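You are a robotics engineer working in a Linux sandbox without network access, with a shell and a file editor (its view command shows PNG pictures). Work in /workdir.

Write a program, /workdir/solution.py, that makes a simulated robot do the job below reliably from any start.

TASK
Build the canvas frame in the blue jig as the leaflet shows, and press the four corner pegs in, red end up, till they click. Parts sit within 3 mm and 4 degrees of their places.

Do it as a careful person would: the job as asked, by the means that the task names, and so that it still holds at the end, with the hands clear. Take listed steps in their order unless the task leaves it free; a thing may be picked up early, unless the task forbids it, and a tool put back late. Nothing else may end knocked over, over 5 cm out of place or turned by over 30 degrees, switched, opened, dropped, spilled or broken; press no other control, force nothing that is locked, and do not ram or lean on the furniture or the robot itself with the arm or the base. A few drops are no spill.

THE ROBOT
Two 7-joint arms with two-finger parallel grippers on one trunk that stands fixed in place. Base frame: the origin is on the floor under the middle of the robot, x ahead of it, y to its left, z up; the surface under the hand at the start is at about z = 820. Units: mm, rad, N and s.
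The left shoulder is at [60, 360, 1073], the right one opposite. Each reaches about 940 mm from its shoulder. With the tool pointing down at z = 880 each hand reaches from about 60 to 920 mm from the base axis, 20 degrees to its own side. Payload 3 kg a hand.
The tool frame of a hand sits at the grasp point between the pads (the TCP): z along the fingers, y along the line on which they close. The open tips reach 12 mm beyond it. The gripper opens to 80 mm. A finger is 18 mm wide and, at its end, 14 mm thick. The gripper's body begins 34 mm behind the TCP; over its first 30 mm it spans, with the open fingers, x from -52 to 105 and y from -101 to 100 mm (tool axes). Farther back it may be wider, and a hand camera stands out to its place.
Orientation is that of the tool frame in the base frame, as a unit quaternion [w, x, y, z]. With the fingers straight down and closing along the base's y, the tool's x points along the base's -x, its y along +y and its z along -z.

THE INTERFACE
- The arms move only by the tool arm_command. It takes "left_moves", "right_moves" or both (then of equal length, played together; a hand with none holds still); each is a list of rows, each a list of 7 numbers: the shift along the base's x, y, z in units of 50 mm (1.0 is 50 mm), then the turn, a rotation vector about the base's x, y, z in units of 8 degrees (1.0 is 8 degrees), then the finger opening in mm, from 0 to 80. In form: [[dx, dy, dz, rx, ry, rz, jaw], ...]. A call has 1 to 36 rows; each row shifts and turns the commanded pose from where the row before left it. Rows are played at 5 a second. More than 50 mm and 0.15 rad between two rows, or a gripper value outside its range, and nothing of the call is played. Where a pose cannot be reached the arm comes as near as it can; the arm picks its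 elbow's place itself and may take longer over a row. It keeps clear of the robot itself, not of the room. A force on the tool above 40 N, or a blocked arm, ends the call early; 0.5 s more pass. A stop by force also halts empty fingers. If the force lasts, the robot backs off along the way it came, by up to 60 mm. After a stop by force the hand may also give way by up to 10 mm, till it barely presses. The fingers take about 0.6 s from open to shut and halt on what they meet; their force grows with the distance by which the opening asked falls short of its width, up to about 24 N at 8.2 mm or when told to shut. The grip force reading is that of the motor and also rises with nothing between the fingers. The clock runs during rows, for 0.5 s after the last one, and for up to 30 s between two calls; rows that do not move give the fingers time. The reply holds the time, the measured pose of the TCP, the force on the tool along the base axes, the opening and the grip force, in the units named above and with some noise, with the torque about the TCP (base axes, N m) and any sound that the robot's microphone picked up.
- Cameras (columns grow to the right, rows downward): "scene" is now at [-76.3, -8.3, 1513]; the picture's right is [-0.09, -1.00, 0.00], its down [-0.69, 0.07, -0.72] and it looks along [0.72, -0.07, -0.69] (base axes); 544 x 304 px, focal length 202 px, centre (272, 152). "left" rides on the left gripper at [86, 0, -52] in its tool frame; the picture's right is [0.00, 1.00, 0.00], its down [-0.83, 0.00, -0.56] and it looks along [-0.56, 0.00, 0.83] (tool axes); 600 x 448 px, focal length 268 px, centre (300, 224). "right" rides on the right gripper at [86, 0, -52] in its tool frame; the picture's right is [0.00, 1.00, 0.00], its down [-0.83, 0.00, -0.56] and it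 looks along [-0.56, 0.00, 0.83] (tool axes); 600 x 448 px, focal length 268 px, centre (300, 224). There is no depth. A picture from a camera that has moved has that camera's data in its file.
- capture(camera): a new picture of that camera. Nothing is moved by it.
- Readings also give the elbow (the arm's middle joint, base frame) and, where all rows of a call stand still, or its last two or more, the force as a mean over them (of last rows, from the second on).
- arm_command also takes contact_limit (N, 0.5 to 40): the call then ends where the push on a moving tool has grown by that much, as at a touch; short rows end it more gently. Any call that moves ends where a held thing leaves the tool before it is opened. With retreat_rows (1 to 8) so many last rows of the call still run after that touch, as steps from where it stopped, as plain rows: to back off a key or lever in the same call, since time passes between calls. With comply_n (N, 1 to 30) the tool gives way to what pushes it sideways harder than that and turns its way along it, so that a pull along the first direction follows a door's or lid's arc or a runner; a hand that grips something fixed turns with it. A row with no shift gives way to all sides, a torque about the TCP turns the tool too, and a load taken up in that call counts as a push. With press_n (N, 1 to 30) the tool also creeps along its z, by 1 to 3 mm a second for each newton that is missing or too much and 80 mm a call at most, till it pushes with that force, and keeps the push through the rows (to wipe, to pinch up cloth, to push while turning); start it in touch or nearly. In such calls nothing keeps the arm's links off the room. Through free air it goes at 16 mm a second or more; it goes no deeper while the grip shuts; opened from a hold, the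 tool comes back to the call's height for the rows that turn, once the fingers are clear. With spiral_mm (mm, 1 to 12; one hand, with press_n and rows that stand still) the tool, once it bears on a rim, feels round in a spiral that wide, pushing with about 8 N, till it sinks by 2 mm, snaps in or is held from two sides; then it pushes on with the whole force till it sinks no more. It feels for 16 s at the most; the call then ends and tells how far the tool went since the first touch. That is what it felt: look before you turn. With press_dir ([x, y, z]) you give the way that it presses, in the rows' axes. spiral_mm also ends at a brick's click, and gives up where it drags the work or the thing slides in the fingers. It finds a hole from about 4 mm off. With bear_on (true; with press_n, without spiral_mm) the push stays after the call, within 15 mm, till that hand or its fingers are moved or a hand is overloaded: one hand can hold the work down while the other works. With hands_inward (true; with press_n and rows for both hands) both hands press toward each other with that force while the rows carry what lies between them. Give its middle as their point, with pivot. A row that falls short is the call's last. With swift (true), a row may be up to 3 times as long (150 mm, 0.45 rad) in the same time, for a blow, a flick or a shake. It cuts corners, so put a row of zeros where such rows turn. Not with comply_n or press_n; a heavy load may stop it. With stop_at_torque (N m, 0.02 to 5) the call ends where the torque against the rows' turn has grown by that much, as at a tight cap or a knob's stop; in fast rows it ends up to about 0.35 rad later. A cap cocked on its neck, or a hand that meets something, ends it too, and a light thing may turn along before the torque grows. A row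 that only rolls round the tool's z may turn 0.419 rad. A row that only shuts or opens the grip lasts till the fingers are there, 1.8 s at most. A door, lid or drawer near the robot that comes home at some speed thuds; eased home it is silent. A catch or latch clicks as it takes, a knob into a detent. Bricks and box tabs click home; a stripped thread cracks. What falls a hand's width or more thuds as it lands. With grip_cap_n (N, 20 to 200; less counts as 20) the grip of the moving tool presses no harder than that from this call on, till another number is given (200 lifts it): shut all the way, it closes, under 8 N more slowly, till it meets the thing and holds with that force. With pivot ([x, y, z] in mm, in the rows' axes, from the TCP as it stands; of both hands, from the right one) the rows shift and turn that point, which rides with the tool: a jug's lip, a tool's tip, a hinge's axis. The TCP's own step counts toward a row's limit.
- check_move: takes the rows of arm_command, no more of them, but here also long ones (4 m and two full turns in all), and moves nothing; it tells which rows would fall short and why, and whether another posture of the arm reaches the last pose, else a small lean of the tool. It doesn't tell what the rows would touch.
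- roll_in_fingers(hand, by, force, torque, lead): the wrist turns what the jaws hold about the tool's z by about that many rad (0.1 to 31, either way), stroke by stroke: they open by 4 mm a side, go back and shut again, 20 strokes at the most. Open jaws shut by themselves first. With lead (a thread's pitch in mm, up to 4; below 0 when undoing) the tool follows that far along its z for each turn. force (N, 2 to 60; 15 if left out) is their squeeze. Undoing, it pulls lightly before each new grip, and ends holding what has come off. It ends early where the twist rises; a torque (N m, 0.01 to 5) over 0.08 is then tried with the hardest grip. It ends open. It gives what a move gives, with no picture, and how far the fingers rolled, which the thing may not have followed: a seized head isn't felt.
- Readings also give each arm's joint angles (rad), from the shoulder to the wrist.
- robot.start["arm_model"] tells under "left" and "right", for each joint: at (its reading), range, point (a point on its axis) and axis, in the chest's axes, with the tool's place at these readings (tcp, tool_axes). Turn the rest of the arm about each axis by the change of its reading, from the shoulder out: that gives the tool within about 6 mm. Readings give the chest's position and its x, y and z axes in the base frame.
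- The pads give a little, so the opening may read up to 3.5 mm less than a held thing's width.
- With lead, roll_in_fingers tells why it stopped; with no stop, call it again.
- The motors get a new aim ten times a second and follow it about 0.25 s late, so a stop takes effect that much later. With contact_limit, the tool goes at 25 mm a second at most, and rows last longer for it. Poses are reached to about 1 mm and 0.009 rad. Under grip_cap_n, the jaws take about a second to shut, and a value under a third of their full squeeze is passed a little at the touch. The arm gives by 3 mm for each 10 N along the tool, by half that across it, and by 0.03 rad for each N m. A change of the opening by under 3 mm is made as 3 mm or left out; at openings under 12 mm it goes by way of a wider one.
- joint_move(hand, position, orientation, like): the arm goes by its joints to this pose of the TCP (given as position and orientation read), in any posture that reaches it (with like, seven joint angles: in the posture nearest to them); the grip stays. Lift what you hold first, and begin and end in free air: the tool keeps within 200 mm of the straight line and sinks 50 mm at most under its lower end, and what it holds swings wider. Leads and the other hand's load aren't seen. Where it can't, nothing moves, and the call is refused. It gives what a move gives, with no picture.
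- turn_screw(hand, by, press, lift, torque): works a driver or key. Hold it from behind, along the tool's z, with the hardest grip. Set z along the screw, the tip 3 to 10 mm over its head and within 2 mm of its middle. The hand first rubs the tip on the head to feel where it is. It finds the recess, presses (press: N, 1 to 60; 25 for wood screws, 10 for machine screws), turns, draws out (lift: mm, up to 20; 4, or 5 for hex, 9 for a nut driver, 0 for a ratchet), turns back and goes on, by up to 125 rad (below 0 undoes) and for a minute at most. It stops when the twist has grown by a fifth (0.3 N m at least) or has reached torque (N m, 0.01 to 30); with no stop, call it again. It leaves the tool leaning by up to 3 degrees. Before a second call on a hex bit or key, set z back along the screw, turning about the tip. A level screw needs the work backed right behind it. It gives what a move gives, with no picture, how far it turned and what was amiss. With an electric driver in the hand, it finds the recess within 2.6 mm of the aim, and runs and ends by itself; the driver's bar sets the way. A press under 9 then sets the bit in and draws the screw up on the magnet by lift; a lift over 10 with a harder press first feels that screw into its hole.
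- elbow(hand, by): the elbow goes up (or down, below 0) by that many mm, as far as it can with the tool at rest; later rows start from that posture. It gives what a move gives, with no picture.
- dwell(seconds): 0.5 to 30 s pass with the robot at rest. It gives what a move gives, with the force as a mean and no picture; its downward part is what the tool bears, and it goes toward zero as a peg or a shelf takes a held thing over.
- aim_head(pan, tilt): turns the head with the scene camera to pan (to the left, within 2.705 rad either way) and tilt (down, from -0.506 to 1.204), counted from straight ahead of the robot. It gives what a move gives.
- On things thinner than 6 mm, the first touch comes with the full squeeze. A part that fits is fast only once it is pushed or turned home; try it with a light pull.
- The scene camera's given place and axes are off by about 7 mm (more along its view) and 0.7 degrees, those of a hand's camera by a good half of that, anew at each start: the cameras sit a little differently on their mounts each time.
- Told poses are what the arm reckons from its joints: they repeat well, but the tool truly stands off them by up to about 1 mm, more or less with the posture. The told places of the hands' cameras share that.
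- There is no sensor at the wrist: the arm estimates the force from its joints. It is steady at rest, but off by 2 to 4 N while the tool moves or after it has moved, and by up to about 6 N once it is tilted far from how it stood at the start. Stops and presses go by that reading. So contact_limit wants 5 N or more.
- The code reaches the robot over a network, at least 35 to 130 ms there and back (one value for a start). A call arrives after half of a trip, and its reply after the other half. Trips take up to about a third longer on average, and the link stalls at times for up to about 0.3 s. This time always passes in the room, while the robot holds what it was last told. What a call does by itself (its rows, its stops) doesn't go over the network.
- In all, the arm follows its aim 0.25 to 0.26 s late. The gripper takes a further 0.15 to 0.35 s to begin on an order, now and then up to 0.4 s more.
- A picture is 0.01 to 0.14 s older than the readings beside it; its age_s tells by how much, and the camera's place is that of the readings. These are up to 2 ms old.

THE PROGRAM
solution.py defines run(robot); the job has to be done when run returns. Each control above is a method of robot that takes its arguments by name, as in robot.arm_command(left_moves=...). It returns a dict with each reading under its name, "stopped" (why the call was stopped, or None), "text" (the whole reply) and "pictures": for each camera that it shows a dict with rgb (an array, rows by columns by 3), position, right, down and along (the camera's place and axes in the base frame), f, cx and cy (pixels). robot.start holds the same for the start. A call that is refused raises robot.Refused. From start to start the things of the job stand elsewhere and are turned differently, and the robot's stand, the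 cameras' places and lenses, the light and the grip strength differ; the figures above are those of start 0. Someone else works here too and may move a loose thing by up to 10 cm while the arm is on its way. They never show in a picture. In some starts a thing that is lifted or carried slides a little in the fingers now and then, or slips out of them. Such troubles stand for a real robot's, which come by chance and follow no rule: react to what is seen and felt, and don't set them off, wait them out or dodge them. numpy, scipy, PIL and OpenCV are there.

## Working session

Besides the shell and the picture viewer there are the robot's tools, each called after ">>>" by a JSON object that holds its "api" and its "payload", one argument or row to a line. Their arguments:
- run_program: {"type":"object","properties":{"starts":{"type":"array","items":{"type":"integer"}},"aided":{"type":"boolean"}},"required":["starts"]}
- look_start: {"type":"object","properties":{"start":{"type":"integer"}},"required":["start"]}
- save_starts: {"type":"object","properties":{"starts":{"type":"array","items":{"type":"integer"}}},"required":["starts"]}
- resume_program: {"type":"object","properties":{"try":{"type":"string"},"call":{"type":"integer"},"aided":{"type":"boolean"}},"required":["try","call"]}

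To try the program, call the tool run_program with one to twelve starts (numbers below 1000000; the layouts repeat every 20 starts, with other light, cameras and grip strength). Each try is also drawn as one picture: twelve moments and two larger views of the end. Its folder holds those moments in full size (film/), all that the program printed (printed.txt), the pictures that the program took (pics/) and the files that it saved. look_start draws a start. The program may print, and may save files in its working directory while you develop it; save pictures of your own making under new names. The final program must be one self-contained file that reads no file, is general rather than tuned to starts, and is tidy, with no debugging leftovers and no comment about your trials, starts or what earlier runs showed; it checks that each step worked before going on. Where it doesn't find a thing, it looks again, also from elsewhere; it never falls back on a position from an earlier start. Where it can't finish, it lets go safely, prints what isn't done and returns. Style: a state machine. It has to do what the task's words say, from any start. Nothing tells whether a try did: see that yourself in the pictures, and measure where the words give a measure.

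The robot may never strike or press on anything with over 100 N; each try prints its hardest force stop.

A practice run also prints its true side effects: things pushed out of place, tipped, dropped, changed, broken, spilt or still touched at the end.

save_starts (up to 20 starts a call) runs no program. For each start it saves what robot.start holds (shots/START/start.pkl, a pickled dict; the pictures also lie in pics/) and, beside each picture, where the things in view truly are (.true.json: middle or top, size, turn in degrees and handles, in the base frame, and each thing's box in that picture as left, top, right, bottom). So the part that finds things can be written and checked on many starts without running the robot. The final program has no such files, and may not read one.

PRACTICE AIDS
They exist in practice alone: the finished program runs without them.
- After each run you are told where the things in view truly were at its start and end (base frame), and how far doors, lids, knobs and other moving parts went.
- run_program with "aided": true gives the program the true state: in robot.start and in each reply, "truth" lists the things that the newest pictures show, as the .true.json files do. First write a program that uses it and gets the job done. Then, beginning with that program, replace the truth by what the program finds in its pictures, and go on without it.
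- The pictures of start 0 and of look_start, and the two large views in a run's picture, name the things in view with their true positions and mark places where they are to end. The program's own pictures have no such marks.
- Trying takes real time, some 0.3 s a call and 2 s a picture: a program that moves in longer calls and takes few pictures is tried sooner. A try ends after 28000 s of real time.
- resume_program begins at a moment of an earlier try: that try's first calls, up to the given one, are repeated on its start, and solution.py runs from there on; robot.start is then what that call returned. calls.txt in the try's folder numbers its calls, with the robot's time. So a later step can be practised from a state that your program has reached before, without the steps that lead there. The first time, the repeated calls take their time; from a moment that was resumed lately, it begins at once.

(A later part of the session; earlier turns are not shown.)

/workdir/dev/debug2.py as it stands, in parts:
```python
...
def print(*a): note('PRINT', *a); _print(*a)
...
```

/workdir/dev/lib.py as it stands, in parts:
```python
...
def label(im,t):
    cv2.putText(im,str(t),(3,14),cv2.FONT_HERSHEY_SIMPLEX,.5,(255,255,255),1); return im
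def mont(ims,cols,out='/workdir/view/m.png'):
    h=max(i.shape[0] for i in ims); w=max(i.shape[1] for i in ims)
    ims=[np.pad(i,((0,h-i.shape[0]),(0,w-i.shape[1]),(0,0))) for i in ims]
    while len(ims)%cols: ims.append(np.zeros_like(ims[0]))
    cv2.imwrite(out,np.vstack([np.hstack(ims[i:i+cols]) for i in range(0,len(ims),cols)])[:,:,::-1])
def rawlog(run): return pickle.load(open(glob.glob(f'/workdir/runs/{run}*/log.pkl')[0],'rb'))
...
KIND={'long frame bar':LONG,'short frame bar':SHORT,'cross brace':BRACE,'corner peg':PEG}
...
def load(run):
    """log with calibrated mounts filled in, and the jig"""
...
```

View /workdir/runs/011_start15/film.png

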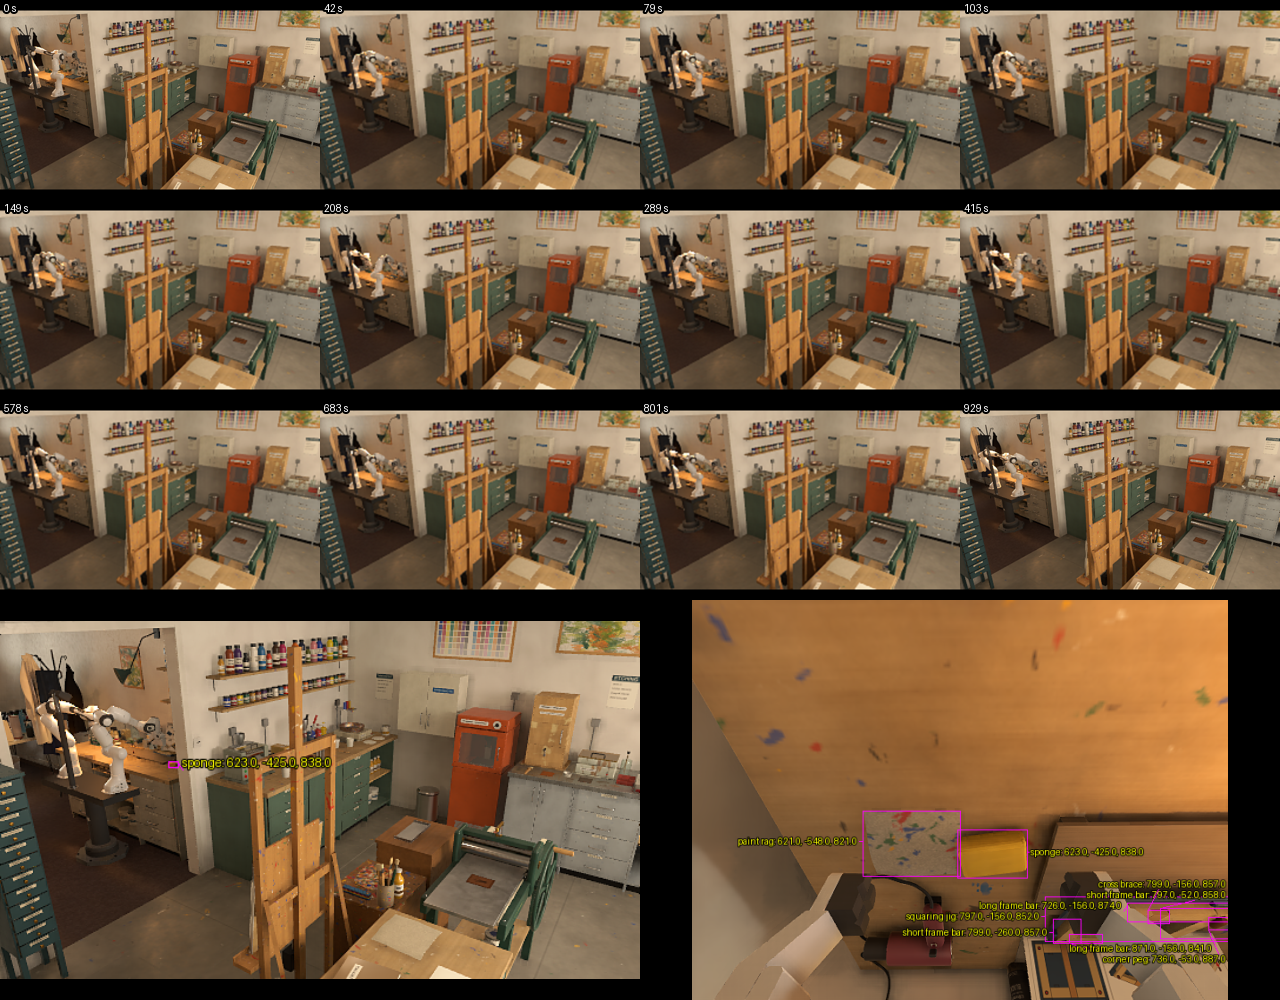

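```bash
cd /workdir; cat > dev/j1.py <<'E'
from lib import *
L=rawlog(sys.argv[1])
for i,l in enumerate(L):
    if int(sys.argv[2])<=i<int(sys.argv[3]):
        print(i,l['hand'][0],round(l['t']),l['call'],l['tag'],np.round(l['tool'][0]),[(t['name'][:9],t['centre'],t['yaw'],t['tilt']) for t in l['truth'] if 'jig' in t['name'] or 'acr' in t['name']])
E
cd dev; python3 j1.py 011_start15 72 92; sed -n 225,262p ../runs/011_start15/calls.txt | cut -c1-250
```

```text
72 r 322 223 approach [597. 155. 957.] [('squaring ', [671.0, 50.0, 855.0], -90.0, 0)]
73 r 324 225 approach [597. 155. 918.] [('squaring ', [671.0, 50.0, 855.0], -90.0, 0)]
74 r 331 230 carry [597. 155. 910.] [('squaring ', [671.0, 50.0, 855.0], -90.0, 0)]
75 r 339 233 insert [744. -53. 911.] [('squaring ', [797.0, -154.0, 852.0], -90.0, 12)]
76 r 343 236 insert [744. -54. 902.] [('squaring ', [797.0, -155.0, 852.0], -90.0, 13)]
77 r 367 242 insert [743. -54. 906.] [('squaring ', [797.0, -156.0, 852.0], -90.0, 13)]
78 r 369 244 insert [745. -54. 904.] [('squaring ', [797.0, -156.0, 852.0], -90.0, 13)]
79 r 372 246 insert [744. -54. 904.] [('squaring ', [797.0, -156.0, 852.0], -90.0, 13)]
80 r 398 253 release [747. -53. 937.] [('squaring ', [797.0, -156.0, 852.0], -90.0, 13)]
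81 r 400 255 search [ 711.  -53. 1001.] [('squaring ', [797.0, -156.0, 852.0], -90.0, 13)]
82 r 402 257 search [ 711.  -53. 1001.] [('squaring ', [797.0, -156.0, 852.0], -90.0, 13)]
83 r 405 259 search [ 655. -100. 1000.] [('squaring ', [797.0, -156.0, 852.0], -90.0, 13)]
84 r 407 261 search [ 656. -100. 1001.] [('squaring ', [797.0, -156.0, 852.0], -90.0, 13)]
85 r 409 263 search [ 656.   51. 1001.] [('squaring ', [797.0, -156.0, 852.0], -90.0, 13)]
86 r 412 265 search [ 656.   51. 1000.] [('squaring ', [797.0, -156.0, 852.0], -90.0, 13)]
87 r 415 267 search [ 655. -241. 1001.] [('squaring ', [797.0, -156.0, 852.0], -90.0, 13)]
88 r 417 269 search [ 656. -239. 1000.] [('squaring ', [797.0, -156.0, 852.0], -90.0, 13)]
89 r 420 271 search [ 540. -100. 1001.] [('squaring ', [797.0, -156.0, 852.0], -90.0, 13)]
90 r 422 273 search [ 541. -100. 1000.] [('squaring ', [797.0, -156.0, 852.0], -90.0, 13)]
91 l 429 276 search [ 542.   49. 1001.] [('squaring ', [797.0, -156.0, 852.0], -90.0, 13)]
225 323.8 s capture
226 325.1 s arm_command
227 327.5 s arm_command
228 329.3 s arm_command
229 330.8 s arm_command
230 330.9 s capture
231 337.6 s arm_command
232 338.8 s arm_command
233 338.9 s capture
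234 341.7 s arm_command
235 342.9 s arm_command
236 342.9 s capture
237 345.4 s arm_command
238 346.8 s arm_command
239 364.0 s arm_command
240 365.4 s arm_command
241 366.6 s arm_command
242 366.6 s capture
243 369.0 s arm_command
244 369.1 s capture
245 371.6 s arm_command
246 371.7 s capture
247 374.2 s arm_command
248 375.6 s arm_command
249 393.0 s arm_command
250 395.2 s arm_command
251 396.6 s arm_command
252 397.8 s arm_command
253 397.9 s capture
254 399.9 s arm_command
255 400.0 s capture
256 402.0 s arm_command
257 402.1 s capture
258 404.7 s arm_command
259 404.8 s capture
260 406.8 s arm_command
261 406.9 s capture
262 409.4 s arm_command
```

```bash
cd /workdir/dev; cat > j2.py <<'E'
from lib import *
L=rawlog(sys.argv[1]); idx=list(map(int,sys.argv[2:]))
ims=[]
for i in idx:
    l=L[i]
    print(i,[(t['name'][:7],t['centre'],t['yaw'],t['tilt']) for t in l['truth'] if t['name'] in KIND or 'jig' in t['name']])
    ims.append(label(np.ascontiguousarray(l['pic']['rgb'][::-1,::-1]),i))
mont(ims,2)
E
python3 j2.py 011_start15 71 73 74 75
```

```text
71 [('squarin', [671.0, 50.0, 855.0], -90.0, 0), ('long fr', [746.0, 50.0, 861.0], -90.0, 0), ('short f', [670.0, 154.0, 861.0], 0.0, 0), ('long fr', [597.0, 50.0, 861.0], -90.0, 0), ('short f', [671.0, -54.0, 861.0], 0.0, 0), ('cross b', [672.0, 50.0, 861.0], 0.0, 0), ('corner ', [751.0, 395.0, 860.0], -90.0, 0), ('corner ', [751.0, 343.0, 860.0], -90.0, 0), ('corner ', [751.0, 291.0, 860.0], -90.0, 0), ('corner ', [596.0, 155.0, 873.0], -90.0, 3)]
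73 [('squarin', [671.0, 50.0, 855.0], -90.0, 0), ('long fr', [746.0, 50.0, 861.0], -90.0, 0), ('short f', [670.0, 154.0, 861.0], 0.0, 0), ('long fr', [597.0, 50.0, 861.0], -90.0, 0), ('short f', [671.0, -54.0, 861.0], 0.0, 0), ('cross b', [672.0, 50.0, 861.0], 0.0, 0), ('corner ', [751.0, 395.0, 860.0], -90.0, 0), ('corner ', [751.0, 343.0, 860.0], -90.0, 0), ('corner ', [751.0, 291.0, 860.0], -90.0, 0), ('corner ', [596.0, 155.0, 873.0], -90.0, 3)]
74 [('squarin', [671.0, 50.0, 855.0], -90.0, 0), ('long fr', [746.0, 50.0, 861.0], -90.0, 0), ('short f', [670.0, 155.0, 879.0], 0.0, 5), ('long fr', [597.0, 51.0, 873.0], -90.0, 6), ('short f', [672.0, -54.0, 863.0], 0.0, 3), ('cross b', [672.0, 50.0, 868.0], 0.0, 6), ('corner ', [751.0, 395.0, 860.0], -90.0, 0), ('corner ', [751.0, 343.0, 860.0], -90.0, 0), ('corner ', [751.0, 291.0, 860.0], -90.0, 0), ('corner ', [596.0, 154.0, 895.0], -90.0, 3)]
75 [('squarin', [797.0, -154.0, 852.0], -90.0, 12), ('long fr', [872.0, -154.0, 843.0], -90.0, 17), ('short f', [803.0, -52.0, 870.0], -1.0, 11), ('long fr', [728.0, -155.0, 879.0], -91.0, 12), ('short f', [800.0, -258.0, 860.0], 0.0, 12), ('cross b', [800.0, -154.0, 862.0], 0.0, 14), ('corner ', [751.0, 395.0, 860.0], -90.0, 0), ('corner ', [751.0, 343.0, 860.0], -90.0, 0), ('corner ', [751.0, 291.0, 860.0], -90.0, 0), ('corner ', [736.0, -53.0, 898.0], -105.0, 35)]
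```

View /workdir/view/m.png

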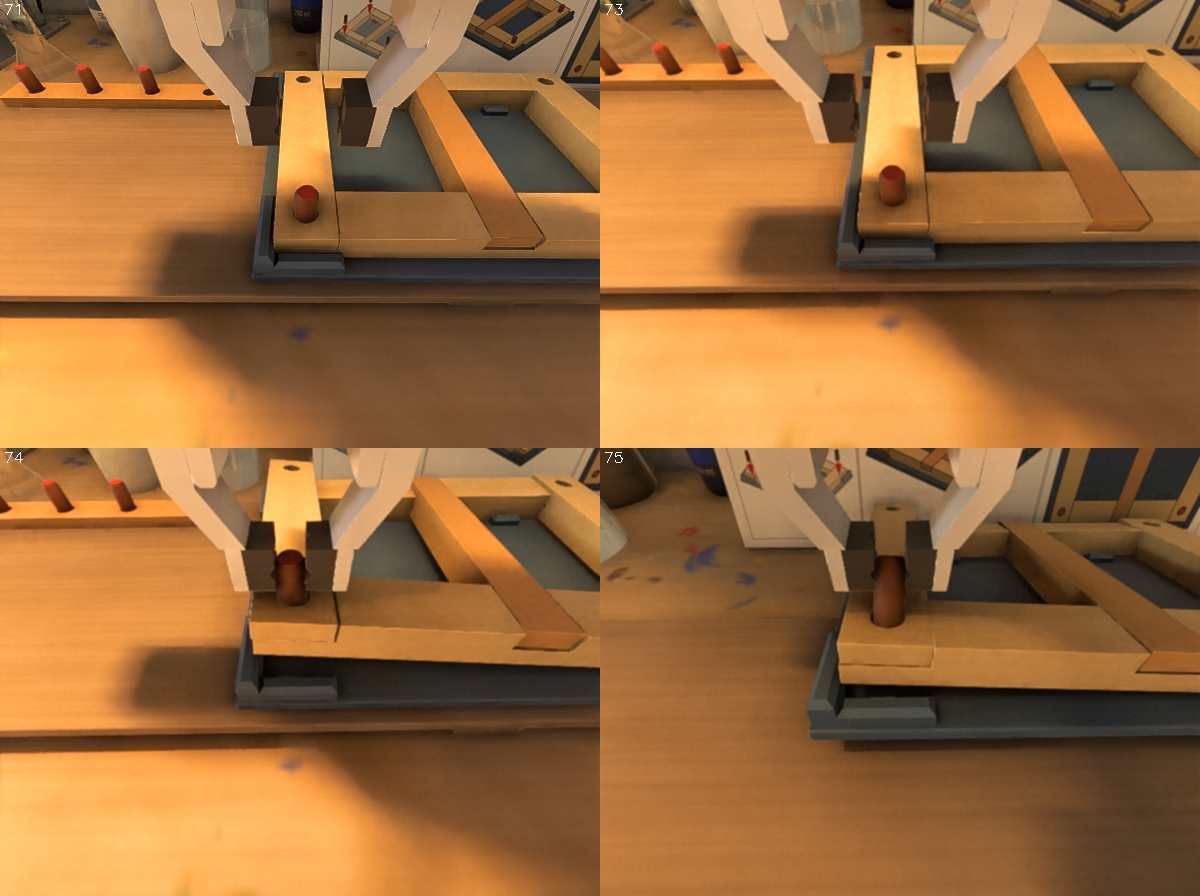

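```bash
cd /workdir/dev; python3 - <<'E'
import pickle,numpy as np
np.set_printoptions(suppress=True,precision=3,linewidth=200)
s=pickle.load(open('../shots/0/start.pkl','rb'))
for h in ('left','right'):
    m=s['arm_model'][h]
    for k,v in m.items(): print(h,k,np.array(v).tolist())
E
grep -n "" ../runs/011_start12/out.txt | sed -n '55,110p' | cut -c1-220; grep -n "END" ../runs/011_start8/out.txt | cut -c1-400
```

```text
left at [0.19548, 0.15795, 0.07575, 1.57237, -0.01309, 1.41267, 0.27245]
left range [[-2.86234, 2.86234], [-1.72788, 1.72788], [-2.86234, 2.86234], [0.10472, 3.03687], [-2.86234, 2.86234], [-0.57596, 3.12414], [-3.64774, 2.07694]]
left point [[60.0, 360.0, 0.0], [60.0, 360.0, 0.0], [108.7, 350.4, 312.1], [187.2, 328.4, 299.1], [565.3, 224.0, 319.8], [565.3, 224.0, 319.8], [650.0, 200.4, 212.7]]
left axis [[0.0, 0.0, -1.0], [0.1942, 0.981, 0.0], [-0.1543, 0.0305, -0.9876], [0.267, 0.9636, -0.0119], [-0.951, 0.2654, 0.1583], [0.269, 0.9631, 0.0011], [0.0005, -0.0013, 1.0]]
left slides [False, False, False, False, False, False, False]
left tcp [649.9, 200.6, 112.7]
left tool_axes [[-1.0, -0.0002, 0.0005], [-0.0002, 1.0, 0.0013], [-0.0005, 0.0013, -1.0]]
right at [0.10018, -0.22759, 0.13387, 2.03924, 0.03107, 1.32697, 0.22218]
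right range [[-2.86234, 2.86234], [-1.72788, 1.72788], [-2.86234, 2.86234], [0.10472, 3.03687], [-2.86234, 2.86234], [-0.57596, 3.12414], [-3.64774, 2.07694]]
right point [[60.0, -360.0, 0.0], [60.0, -360.0, 0.0], [-10.9, -367.1, 307.9], [67.2, -348.2, 326.3], [449.5, -258.8, 314.0], [449.5, -258.8, 314.0], [535.4, -239.3, 207.1]]
right axis [[0.0, 0.0, 1.0], [-0.1001, 0.995, 0.0], [-0.2244, -0.0226, 0.9742], [-0.2285, 0.9731, -0.0301], [0.9466, 0.2149, -0.2405], [-0.2214, 0.9752, 0.0], [0.001, 0.0002, -1.0]]
right slides [False, False, False, False, False, False, False]
right tcp [535.5, -239.3, 107.1]
right tool_axes [[-1.0, -0.001, -0.001], [-0.001, 1.0, 0.0002], [0.001, 0.0002, -1.0]]
55:[129]   sight miss [ -0.7   0.2 -17.1] [-0.  -0.3 -0.5] goal [-74.2   0.1   9.1]
56:[131]   held True m0.77 [-0.3 -0.3  0.2] [-0.   0.1 -0.1] w 73.3 | err[ 0.2  0.  -1.2] t1
57:[131]   sight miss [ -0.5   0.1 -16.7] [-0.2  0.3 -0.1] goal [-74.2   0.1   9.1]
58:[134]   lowered [-74.    0.3   9.2] tool miss [-0.2 -0.2 -2.9] [ 0.2 -0.1 -0.1] F [0.3, 1.2, 4.9] | lo[-74   0  10]y-90t0
59:[136] RELEASE near long bar l #98 pic34
60:[139]   follow True long  [-74.7   0.6   9.2] y-90.3 t0.6 m0.87 | lo[-74   0  10]y-90t0
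61:[139] APPROACH cross brace l #101 pic35
62:[147]   follow True cross [  -0.1 -264.9    4.6] y-0.3 t0.3 m0.91 | cr[   0 -265    4]y0t0
63:[148]   follow True cross [  -0.  -264.9    4.2] y-0.2 t0.1 m0.82 | cr[   0 -265    4]y0t0
64:[148] GRASP cross brace r #107 pic37
65:[154] CARRY cross brace r #110 pic37
66:[155]   held True m0.87 [ 0.4 -0.   0.4] [0.  0.  0.1] w 25.4 | err[-0.4 -0.  -0.7] t0
67:[159]    call 114 stopped in row 6 (right hand): the held thing left the tool; the comma
68:[159] RECOVER cross brace r #114 pic38
69:[162] SEARCH cross brace r #116 pic38
70:[166]   follow True short [  -0.2 -189.8    4.4] y-0.2 t1.1 m0.85 | sh[   0 -190    4]y0t0
71:[166]   nothing more False ['cr'] cross [ -34.2 -220.4   12.7] y0.2 t11.1 m0.44 True
72:[166]   nothing more True ['cr'] cross [  -0.3 -223.1    7.4] y-0.1 t28.9 m0.43 True
73:[176]   follow True short [  -0.3 -190.1    4.2] y-0.2 t0.4 m0.82 | sh[   0 -190    4]y0t0
74:[176]   nothing more False ['cr'] cross [ -19.6 -229.8   -4.8] y-0.0 t7.9 m0.44 False cross [  -0.9 -221.4   12.3] y0.4 t2.5 m0.43 True
75:[176]   nothing more True ['cr'] cross [ -19.5 -223.5    9.7] y-1.0 t11.5 m0.51 True
76:[186]   follow True short [   0.3 -189.9    4. ] y-0.3 t0.5 m0.83 | sh[   0 -190    4]y0t0
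77:[186]   follow True short [  -0.4 -340.     4.4] y-0.3 t0.4 m0.88 | sh[   0 -340    4]y0t0
78:[186]   nothing more False ['cr'] cross [ -18.9 -222.2    9.2] y0.2 t7.4 m0.53 True cross [ -18.9 -222.1    8.9] y0.2 t7.6 m0.53 True
79:[186]   nothing more True ['cr'] cross [ -18.9 -222.2    9. ] y0.2 t7.6 m0.54 True cross [ -18.9 -222.2    9.2] y0.2 t7.5 m0.54 True
80:[197]   follow True short [  -0.8 -190.6    4.7] y-0.3 t1.4 m0.86 | sh[   0 -190    4]y0t0
81:[197]   nothing more False ['cr'] cross [ -33.6 -221.7   12.2] y-0.3 t1.7 m0.56 True cross [ -33.5 -221.8   12.1] y-0.3 t2.1 m0.56 True
82:[197]   nothing more True ['cr'] cross [ -34.  -221.6   12.6] y-0.3 t1.9 m0.59 True cross [  -7.2 -221.5   13.4] y0.2 t2.3 m0.44 True
83:[208]   nothing more False ['cr']
84:[208]   nothing more True ['cr']
85:[219]   follow True short [  -0.3 -340.6    4.2] y-0.3 t0.1 m0.90 | sh[   0 -340    4]y0t0
86:[219]   nothing more False ['cr'] cross [ -28.9 -222.1    7.5] y-0.9 t7.8 m0.50 True cross [  -8.3 -222.1    7.8] y0.2 t7.4 m0.50 True
87:[219]   nothing more True ['cr'] cross [  -8.8 -222.3    8.3] y0.3 t7.3 m0.51 True cross [ -29.3 -222.2    8. ] y-0.8 t7.6 m0.50 True
88:[230]   nothing more False ['cr']
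89:[230]   nothing more True ['cr']
90:[245]   follow True peg [ 80.4 188.7   8.1] y0.0 t0.0 m0.84 | pe[ 80 189   9]y-90t0
91:[245]   follow True peg [ 80.5 240.6   8.4] y0.0 t0.0 m0.85 | pe[ 80 241   9]y-90t0
92:[245]   nothing more False ['cr'] cross [ 78.6 255.2  -2.7] y-89.3 t4.6 m0.81 False cross [ 78.3 255.2  -2.5] y-89.2 t4.5 m0.81 False
93:[245]   nothing more True ['cr'] cross [ 78.9 255.1  -3.1] y90.6 t4.8 m0.81 False cross [ 78.6 255.2  -2.7] y-89.3 t4.7 m0.81 False
94:[255]   nothing more False ['cr']
95:[255]   nothing more True ['cr']
96:[266]   follow True peg [ 80.2 188.4   8. ] y0.0 t0.0 m0.86 | pe[ 80 189   9]y-90t0
97:[266]   follow True peg [ 80.  240.6   8.2] y0.0 t0.0 m0.87 | pe[ 80 241   9]y-90t0
98:[266]   follow True peg [ 80.5 292.6   7.7] y0.0 t0.0 m0.86 | pe[ 80 293   9]y-90t0
99:[266]   follow True peg [ 80.6 344.8   7.8] y0.0 t0.0 m0.83 | pe[ 80 345   9]y-90t0
100:[266]   nothing more False ['cr'] cross [ 77.5 279.3  -2.3] y-91.5 t4.4 m0.84 False cross [ 76.6 257.2  -1.4] y-89.8 t3.8 m0.76 False
101:[266]   nothing more True ['cr'] cross [ 77.6 279.3  -2.4] y-91.4 t4.5 m0.85 False cross [ 77.1 279.3  -1.9] y-91.8 t4.5 m0.84 False
102:[276]   nothing more False ['cr']
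103:[276]   nothing more True ['cr']
104:[276] PRINT Stopping: no cross brace was found.
105:[276] FINISH cross brace l #161 pic60
106:[285] PRINT Not done: cross brace, left short bar, right short bar, far right peg, near right peg, far left peg, near left peg.
107:[285] WALL 20:16:44 564 cpu 93 {'capture': 74, 'arm_command': 396, 'dwell': 4}
204:[439]   END lo[-74   0  10]y-90t0 sh[  0 104  10]y0t0 lo[74  0 10]y-90t0 sh[   0 -104   10]y0t0 cr[-1  0 10]y0t0 pe[-74 104  15]y-90t0 pe[ 74 104  15]y-90t0 pe[ -74 -104   15]y-90t0 pe[  74 -104   15]y-91t1
```

```bash
cd /workdir/dev; python3 j2.py 011_start12 38 39 42 43 | cut -c1-600
```

```text
38 [('squarin', [671.0, 0.0, 855.0], -90.0, 0), ('long fr', [597.0, 0.0, 861.0], -90.0, 0), ('short f', [671.0, -190.0, 855.0], 0.0, 0), ('long fr', [745.0, 0.0, 861.0], -90.0, 0), ('short f', [671.0, -340.0, 855.0], 0.0, 0), ('cross b', [671.0, -225.0, 859.0], 0.0, 90), ('corner ', [751.0, 345.0, 860.0], -90.0, 0), ('corner ', [751.0, 293.0, 860.0], -90.0, 0), ('corner ', [751.0, 241.0, 860.0], -90.0, 0), ('corner ', [751.0, 189.0, 860.0], -90.0, 0)]
39 [('squarin', [671.0, 0.0, 855.0], -90.0, 0), ('long fr', [597.0, 0.0, 861.0], -90.0, 0), ('short f', [671.0, -190.0, 855.0], 0.0, 0), ('long fr', [745.0, 0.0, 861.0], -90.0, 0), ('short f', [671.0, -340.0, 855.0], 0.0, 0), ('cross b', [671.0, -225.0, 859.0], 0.0, 90), ('corner ', [751.0, 345.0, 860.0], -90.0, 0), ('corner ', [751.0, 293.0, 860.0], -90.0, 0), ('corner ', [751.0, 241.0, 860.0], -90.0, 0), ('corner ', [751.0, 189.0, 860.0], -90.0, 0)]
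42 [('squarin', [671.0, 0.0, 855.0], -90.0, 0), ('long fr', [597.0, 0.0, 861.0], -90.0, 0), ('short f', [671.0, -190.0, 855.0], 0.0, 0), ('long fr', [745.0, 0.0, 861.0], -90.0, 0), ('short f', [671.0, -340.0, 855.0], 0.0, 0), ('cross b', [671.0, -225.0, 859.0], 0.0, 90), ('corner ', [751.0, 345.0, 860.0], -90.0, 0), ('corner ', [751.0, 293.0, 860.0], -90.0, 0), ('corner ', [751.0, 241.0, 860.0], -90.0, 0), ('corner ', [751.0, 189.0, 860.0], -90.0, 0)]
43 [('squarin', [671.0, 0.0, 855.0], -90.0, 0), ('long fr', [597.0, 0.0, 861.0], -90.0, 0), ('short f', [671.0, -190.0, 855.0], 0.0, 0), ('long fr', [745.0, 0.0, 861.0], -90.0, 0), ('short f', [671.0, -340.0, 855.0], 0.0, 0), ('cross b', [671.0, -225.0, 859.0], 0.0, 90), ('corner ', [751.0, 345.0, 860.0], -90.0, 0), ('corner ', [751.0, 293.0, 860.0], -90.0, 0), ('corner ', [751.0, 241.0, 860.0], -90.0, 0), ('corner ', [751.0, 189.0, 860.0], -90.0, 0)]
```

View /workdir/view/m.png

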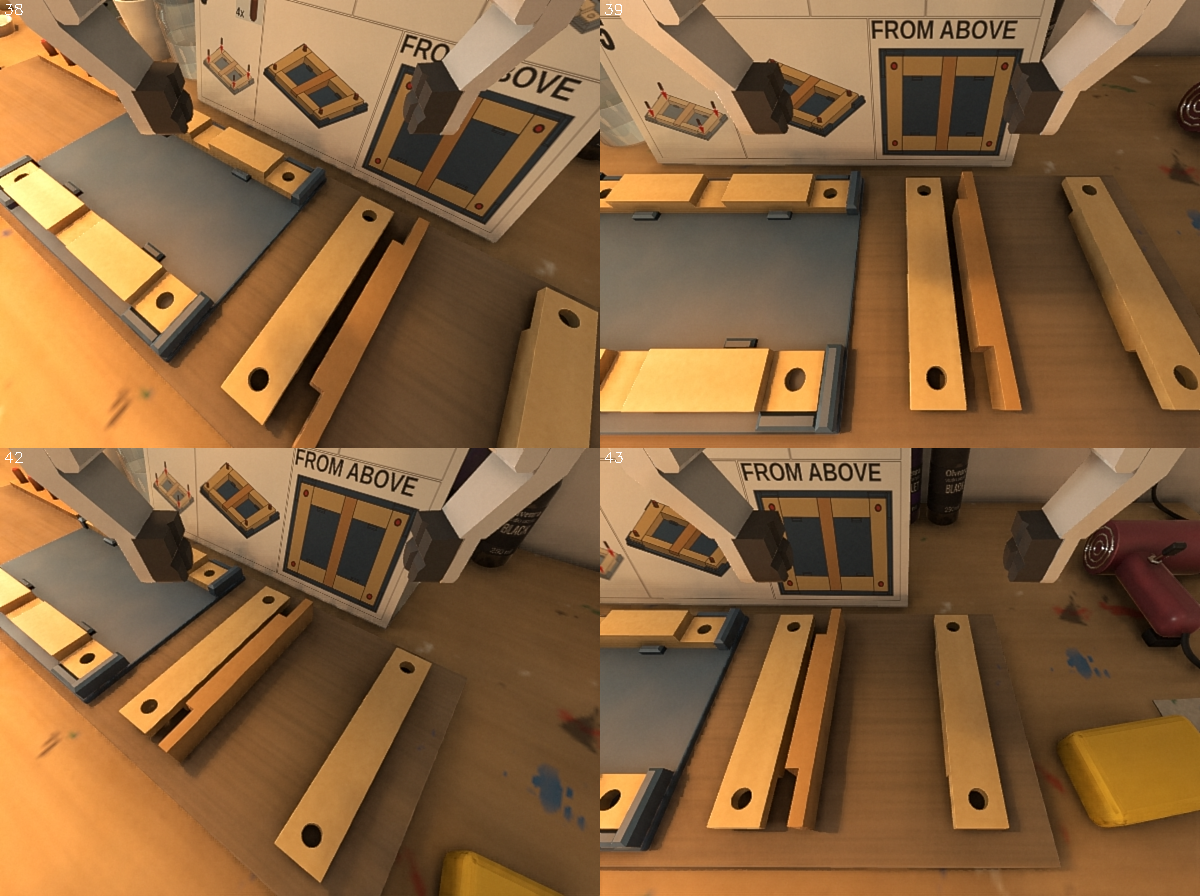

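```bash
cd /workdir/dev; python3 - <<'E'
import json,glob,numpy as np
for s in (0,3,12,15,16):
    T={}
    for f in glob.glob(f'../shots/{s}/**/*.true.json',recursive=True):
        d=json.load(open(f))
        for t in (d if isinstance(d,list) else d.get('things',[])): T[(t['name'],tuple(t['centre']))]=t
    J=[np.array(t['centre']) for t in T.values() if 'jig' in t['name']][0]
    if s==0:
        for t in T.values():
            c=np.array(t['centre'])-J*[1,1,0]
            if -200<c[0]<300 and abs(c[1])<600 and t['name'] not in('corner peg',): print(t['name'],c.round().tolist(),t.get('size'),t.get('yaw'),t.get('tilt'))
    else: print(s,[(t['name'],(np.array(t['centre'])-J*[1,1,0]).tolist(),t.get('size')) for t in T.values() if 'leaf' in t['name'] or 'instr' in t['name']])
E
grep -n "follow False\|ALL" ../runs/011_start8/out.txt | cut -c1-250; sed -n 14,34p ../runs/011_start8/out.txt | cut -c1-200; sed -n 44,60p ../runs/011_start15/out.txt | cut -c1-200
```

```text
squaring jig [0.0, 0.0, 855.0] [264.0, 204.0, 19.0] -90.0 0
long frame bar [-78.0, 268.0, 855.0] [240.0, 32.0, 18.0] -90.0 0
short frame bar [0.0, -190.0, 855.0] [180.0, 32.0, 18.0] 0.0 0
long frame bar [-3.0, 268.0, 855.0] [240.0, 32.0, 18.0] -90.0 0
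short frame bar [0.0, -340.0, 855.0] [180.0, 32.0, 18.0] 0.0 0
cross brace [0.0, -265.0, 855.0] [180.0, 26.0, 18.0] 0.0 0
muller [152.0, 385.0, 872.0] [70.0, 70.0, 104.0] -90.0 0
glaze cup [222.0, 295.0, 863.0] [76.0, 76.0, 85.0] -90.0 0
rinsing jar [222.0, 185.0, 870.0] [84.0, 84.0, 100.0] -90.0 0
tube cap [13.0, 421.0, 841.0] [19.0, 19.0, 14.0] 91.0 81
3 [('canvas frame leaflet', [207.0, -107.0, 963.0], [420.0, 145.0, 287.0])]
12 []
15 [('canvas frame leaflet', [216.0, -126.0, 963.0], [420.0, 145.0, 287.0])]
16 [('canvas frame leaflet', [224.0, -145.0, 963.0], [420.0, 145.0, 287.0])]
203:[439]   follow False peg [-74.3 104.   15.1] y-0.1 t0.0 m0.18 | pe[-74 104  15]y-90t0
207:[446] WALL 20:16:42 977 cpu 45 {'capture': 98, 'arm_command': 835}
[57]   discover False peg [ 80.4 240.5   7.5] y0.1 t4.5 m0.81 | pe[ 80 241   9]y-90t0
[57]   nothing more False []
[57] APPROACH far long bar l #36 pic16
[60]   follow True long  [ -3.3 267.9   3.2] y-90.1 t0.8 m0.81 | lo[ -3 268   4]y-90t0
[62]   follow True long  [ -3.3 267.9   3.3] y-90.1 t0.8 m0.79 | lo[ -3 268   4]y-90t0
[62] GRASP far long bar l #40 pic18
[67] CARRY far long bar l #43 pic18
[69]   held True m0.79 [-0.7 -0.4  0.2] [0.1 0.6 0.1] w 73.2 | err[-0.1 -0.5 -0.8] t0
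[75] INSERT far long bar l #47 pic19
[75]   held True m0.84 [-0.7 -0.6  0.1] [0.1 0.7 0.2] w 73.2 | err[-0.1 -0.3 -1.3] t0
[75]   sight miss [ -1.2   0.  -32. ] [ 0.  -0.6  0.4] goal [73.7 -0.   9. ]
[77]   held True m0.86 [-0.7 -0.7  0.1] [-0.   0.8  0.1] w 73.2 | err[ 0.4 -0.2 -1.5] t0
[77]   sight miss [ -0.3  -0.4 -16.8] [ 0.1 -0.3 -0.1] goal [74.1 -0.4  9. ]
[81]   lowered [74.  -0.4  9.1] tool miss [-0.1  0.  -3.2] [-0.1 -0.4  0.1] F [0.4, 1.0, 3.6] | lo[74  0 10]y-90t0
[82] RELEASE far long bar l #53 pic21
[86]   follow True long  [74.1 -0.4  9.1] y-90.4 t0.3 m0.84 | lo[74  0 10]y-90t0
[86] APPROACH near long bar l #57 pic22
[89]   follow True long  [-78.  267.8   3.2] y-90.2 t0.4 m0.82 | lo[-78 268   4]y-90t0
[91]   follow True long  [-78.  267.9   3.1] y-90.2 t0.3 m0.81 | lo[-78 268   4]y-90t0
[91] GRASP near long bar l #61 pic24
[96] CARRY near long bar l #64 pic24
[101]   follow True long  [ 35.9 284.7   3.1] y-89.1 t0.1 m0.82 | lo[ 36 285   4]y-89t0
[102]   follow True long  [ 35.8 284.9   3.1] y-89.1 t0.1 m0.79 | lo[ 36 285   4]y-89t0
[102] GRASP near long bar l #71 pic28
[108] CARRY near long bar l #74 pic28
[110]   held True m0.78 [-0.2 -0.2  0.5] [-0.   0.4  0.1] w 73.1 | err[-0.3  0.2 -1. ] t0
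[115]    call 78 stopped in row 16 (left hand): the held thing left the tool; the comma
[115] RECOVER near long bar l #78 pic29
[118] SEARCH near long bar l #80 pic29
[122]   nothing more False ['lo'] long  [-38.8  30.3  10.7] y-86.0 t6.5 m0.52 True long  [-37.1  30.1   8.1] y-86.8 t6.3 m0.45 True
[122]   discover True long  [-42.7  31.3  17.1] y-84.6 t7.7 m0.84 | lo[-43  31  18]y-85t8
[122]   nothing more True []
[122]   ALL lo[75  0 10]y-90t0 sh[   0 -190    4]y0t0 lo[-43  31  18]y-85t8 sh[   0 -340    4]y0t0 cr[   0 -265    4]y0t0 pe[ 80 293  10]y-90t0 pe[ 80 241  10]y-90t0 pe[ 80 189  10]y-90t0
[122] APPROACH near long bar l #84 pic31
[133]   follow True long  [-42.8  31.4  16.8] y-84.6 t8.5 m0.85 | lo[-43  31  18]y-85t8
[134]   follow True long  [-42.8  31.3  16.7] y-84.6 t8.4 m0.85 | lo[-43  31  18]y-85t8
[134] GRASP near long bar l #88 pic33
[140] CARRY near long bar l #91 pic33
```

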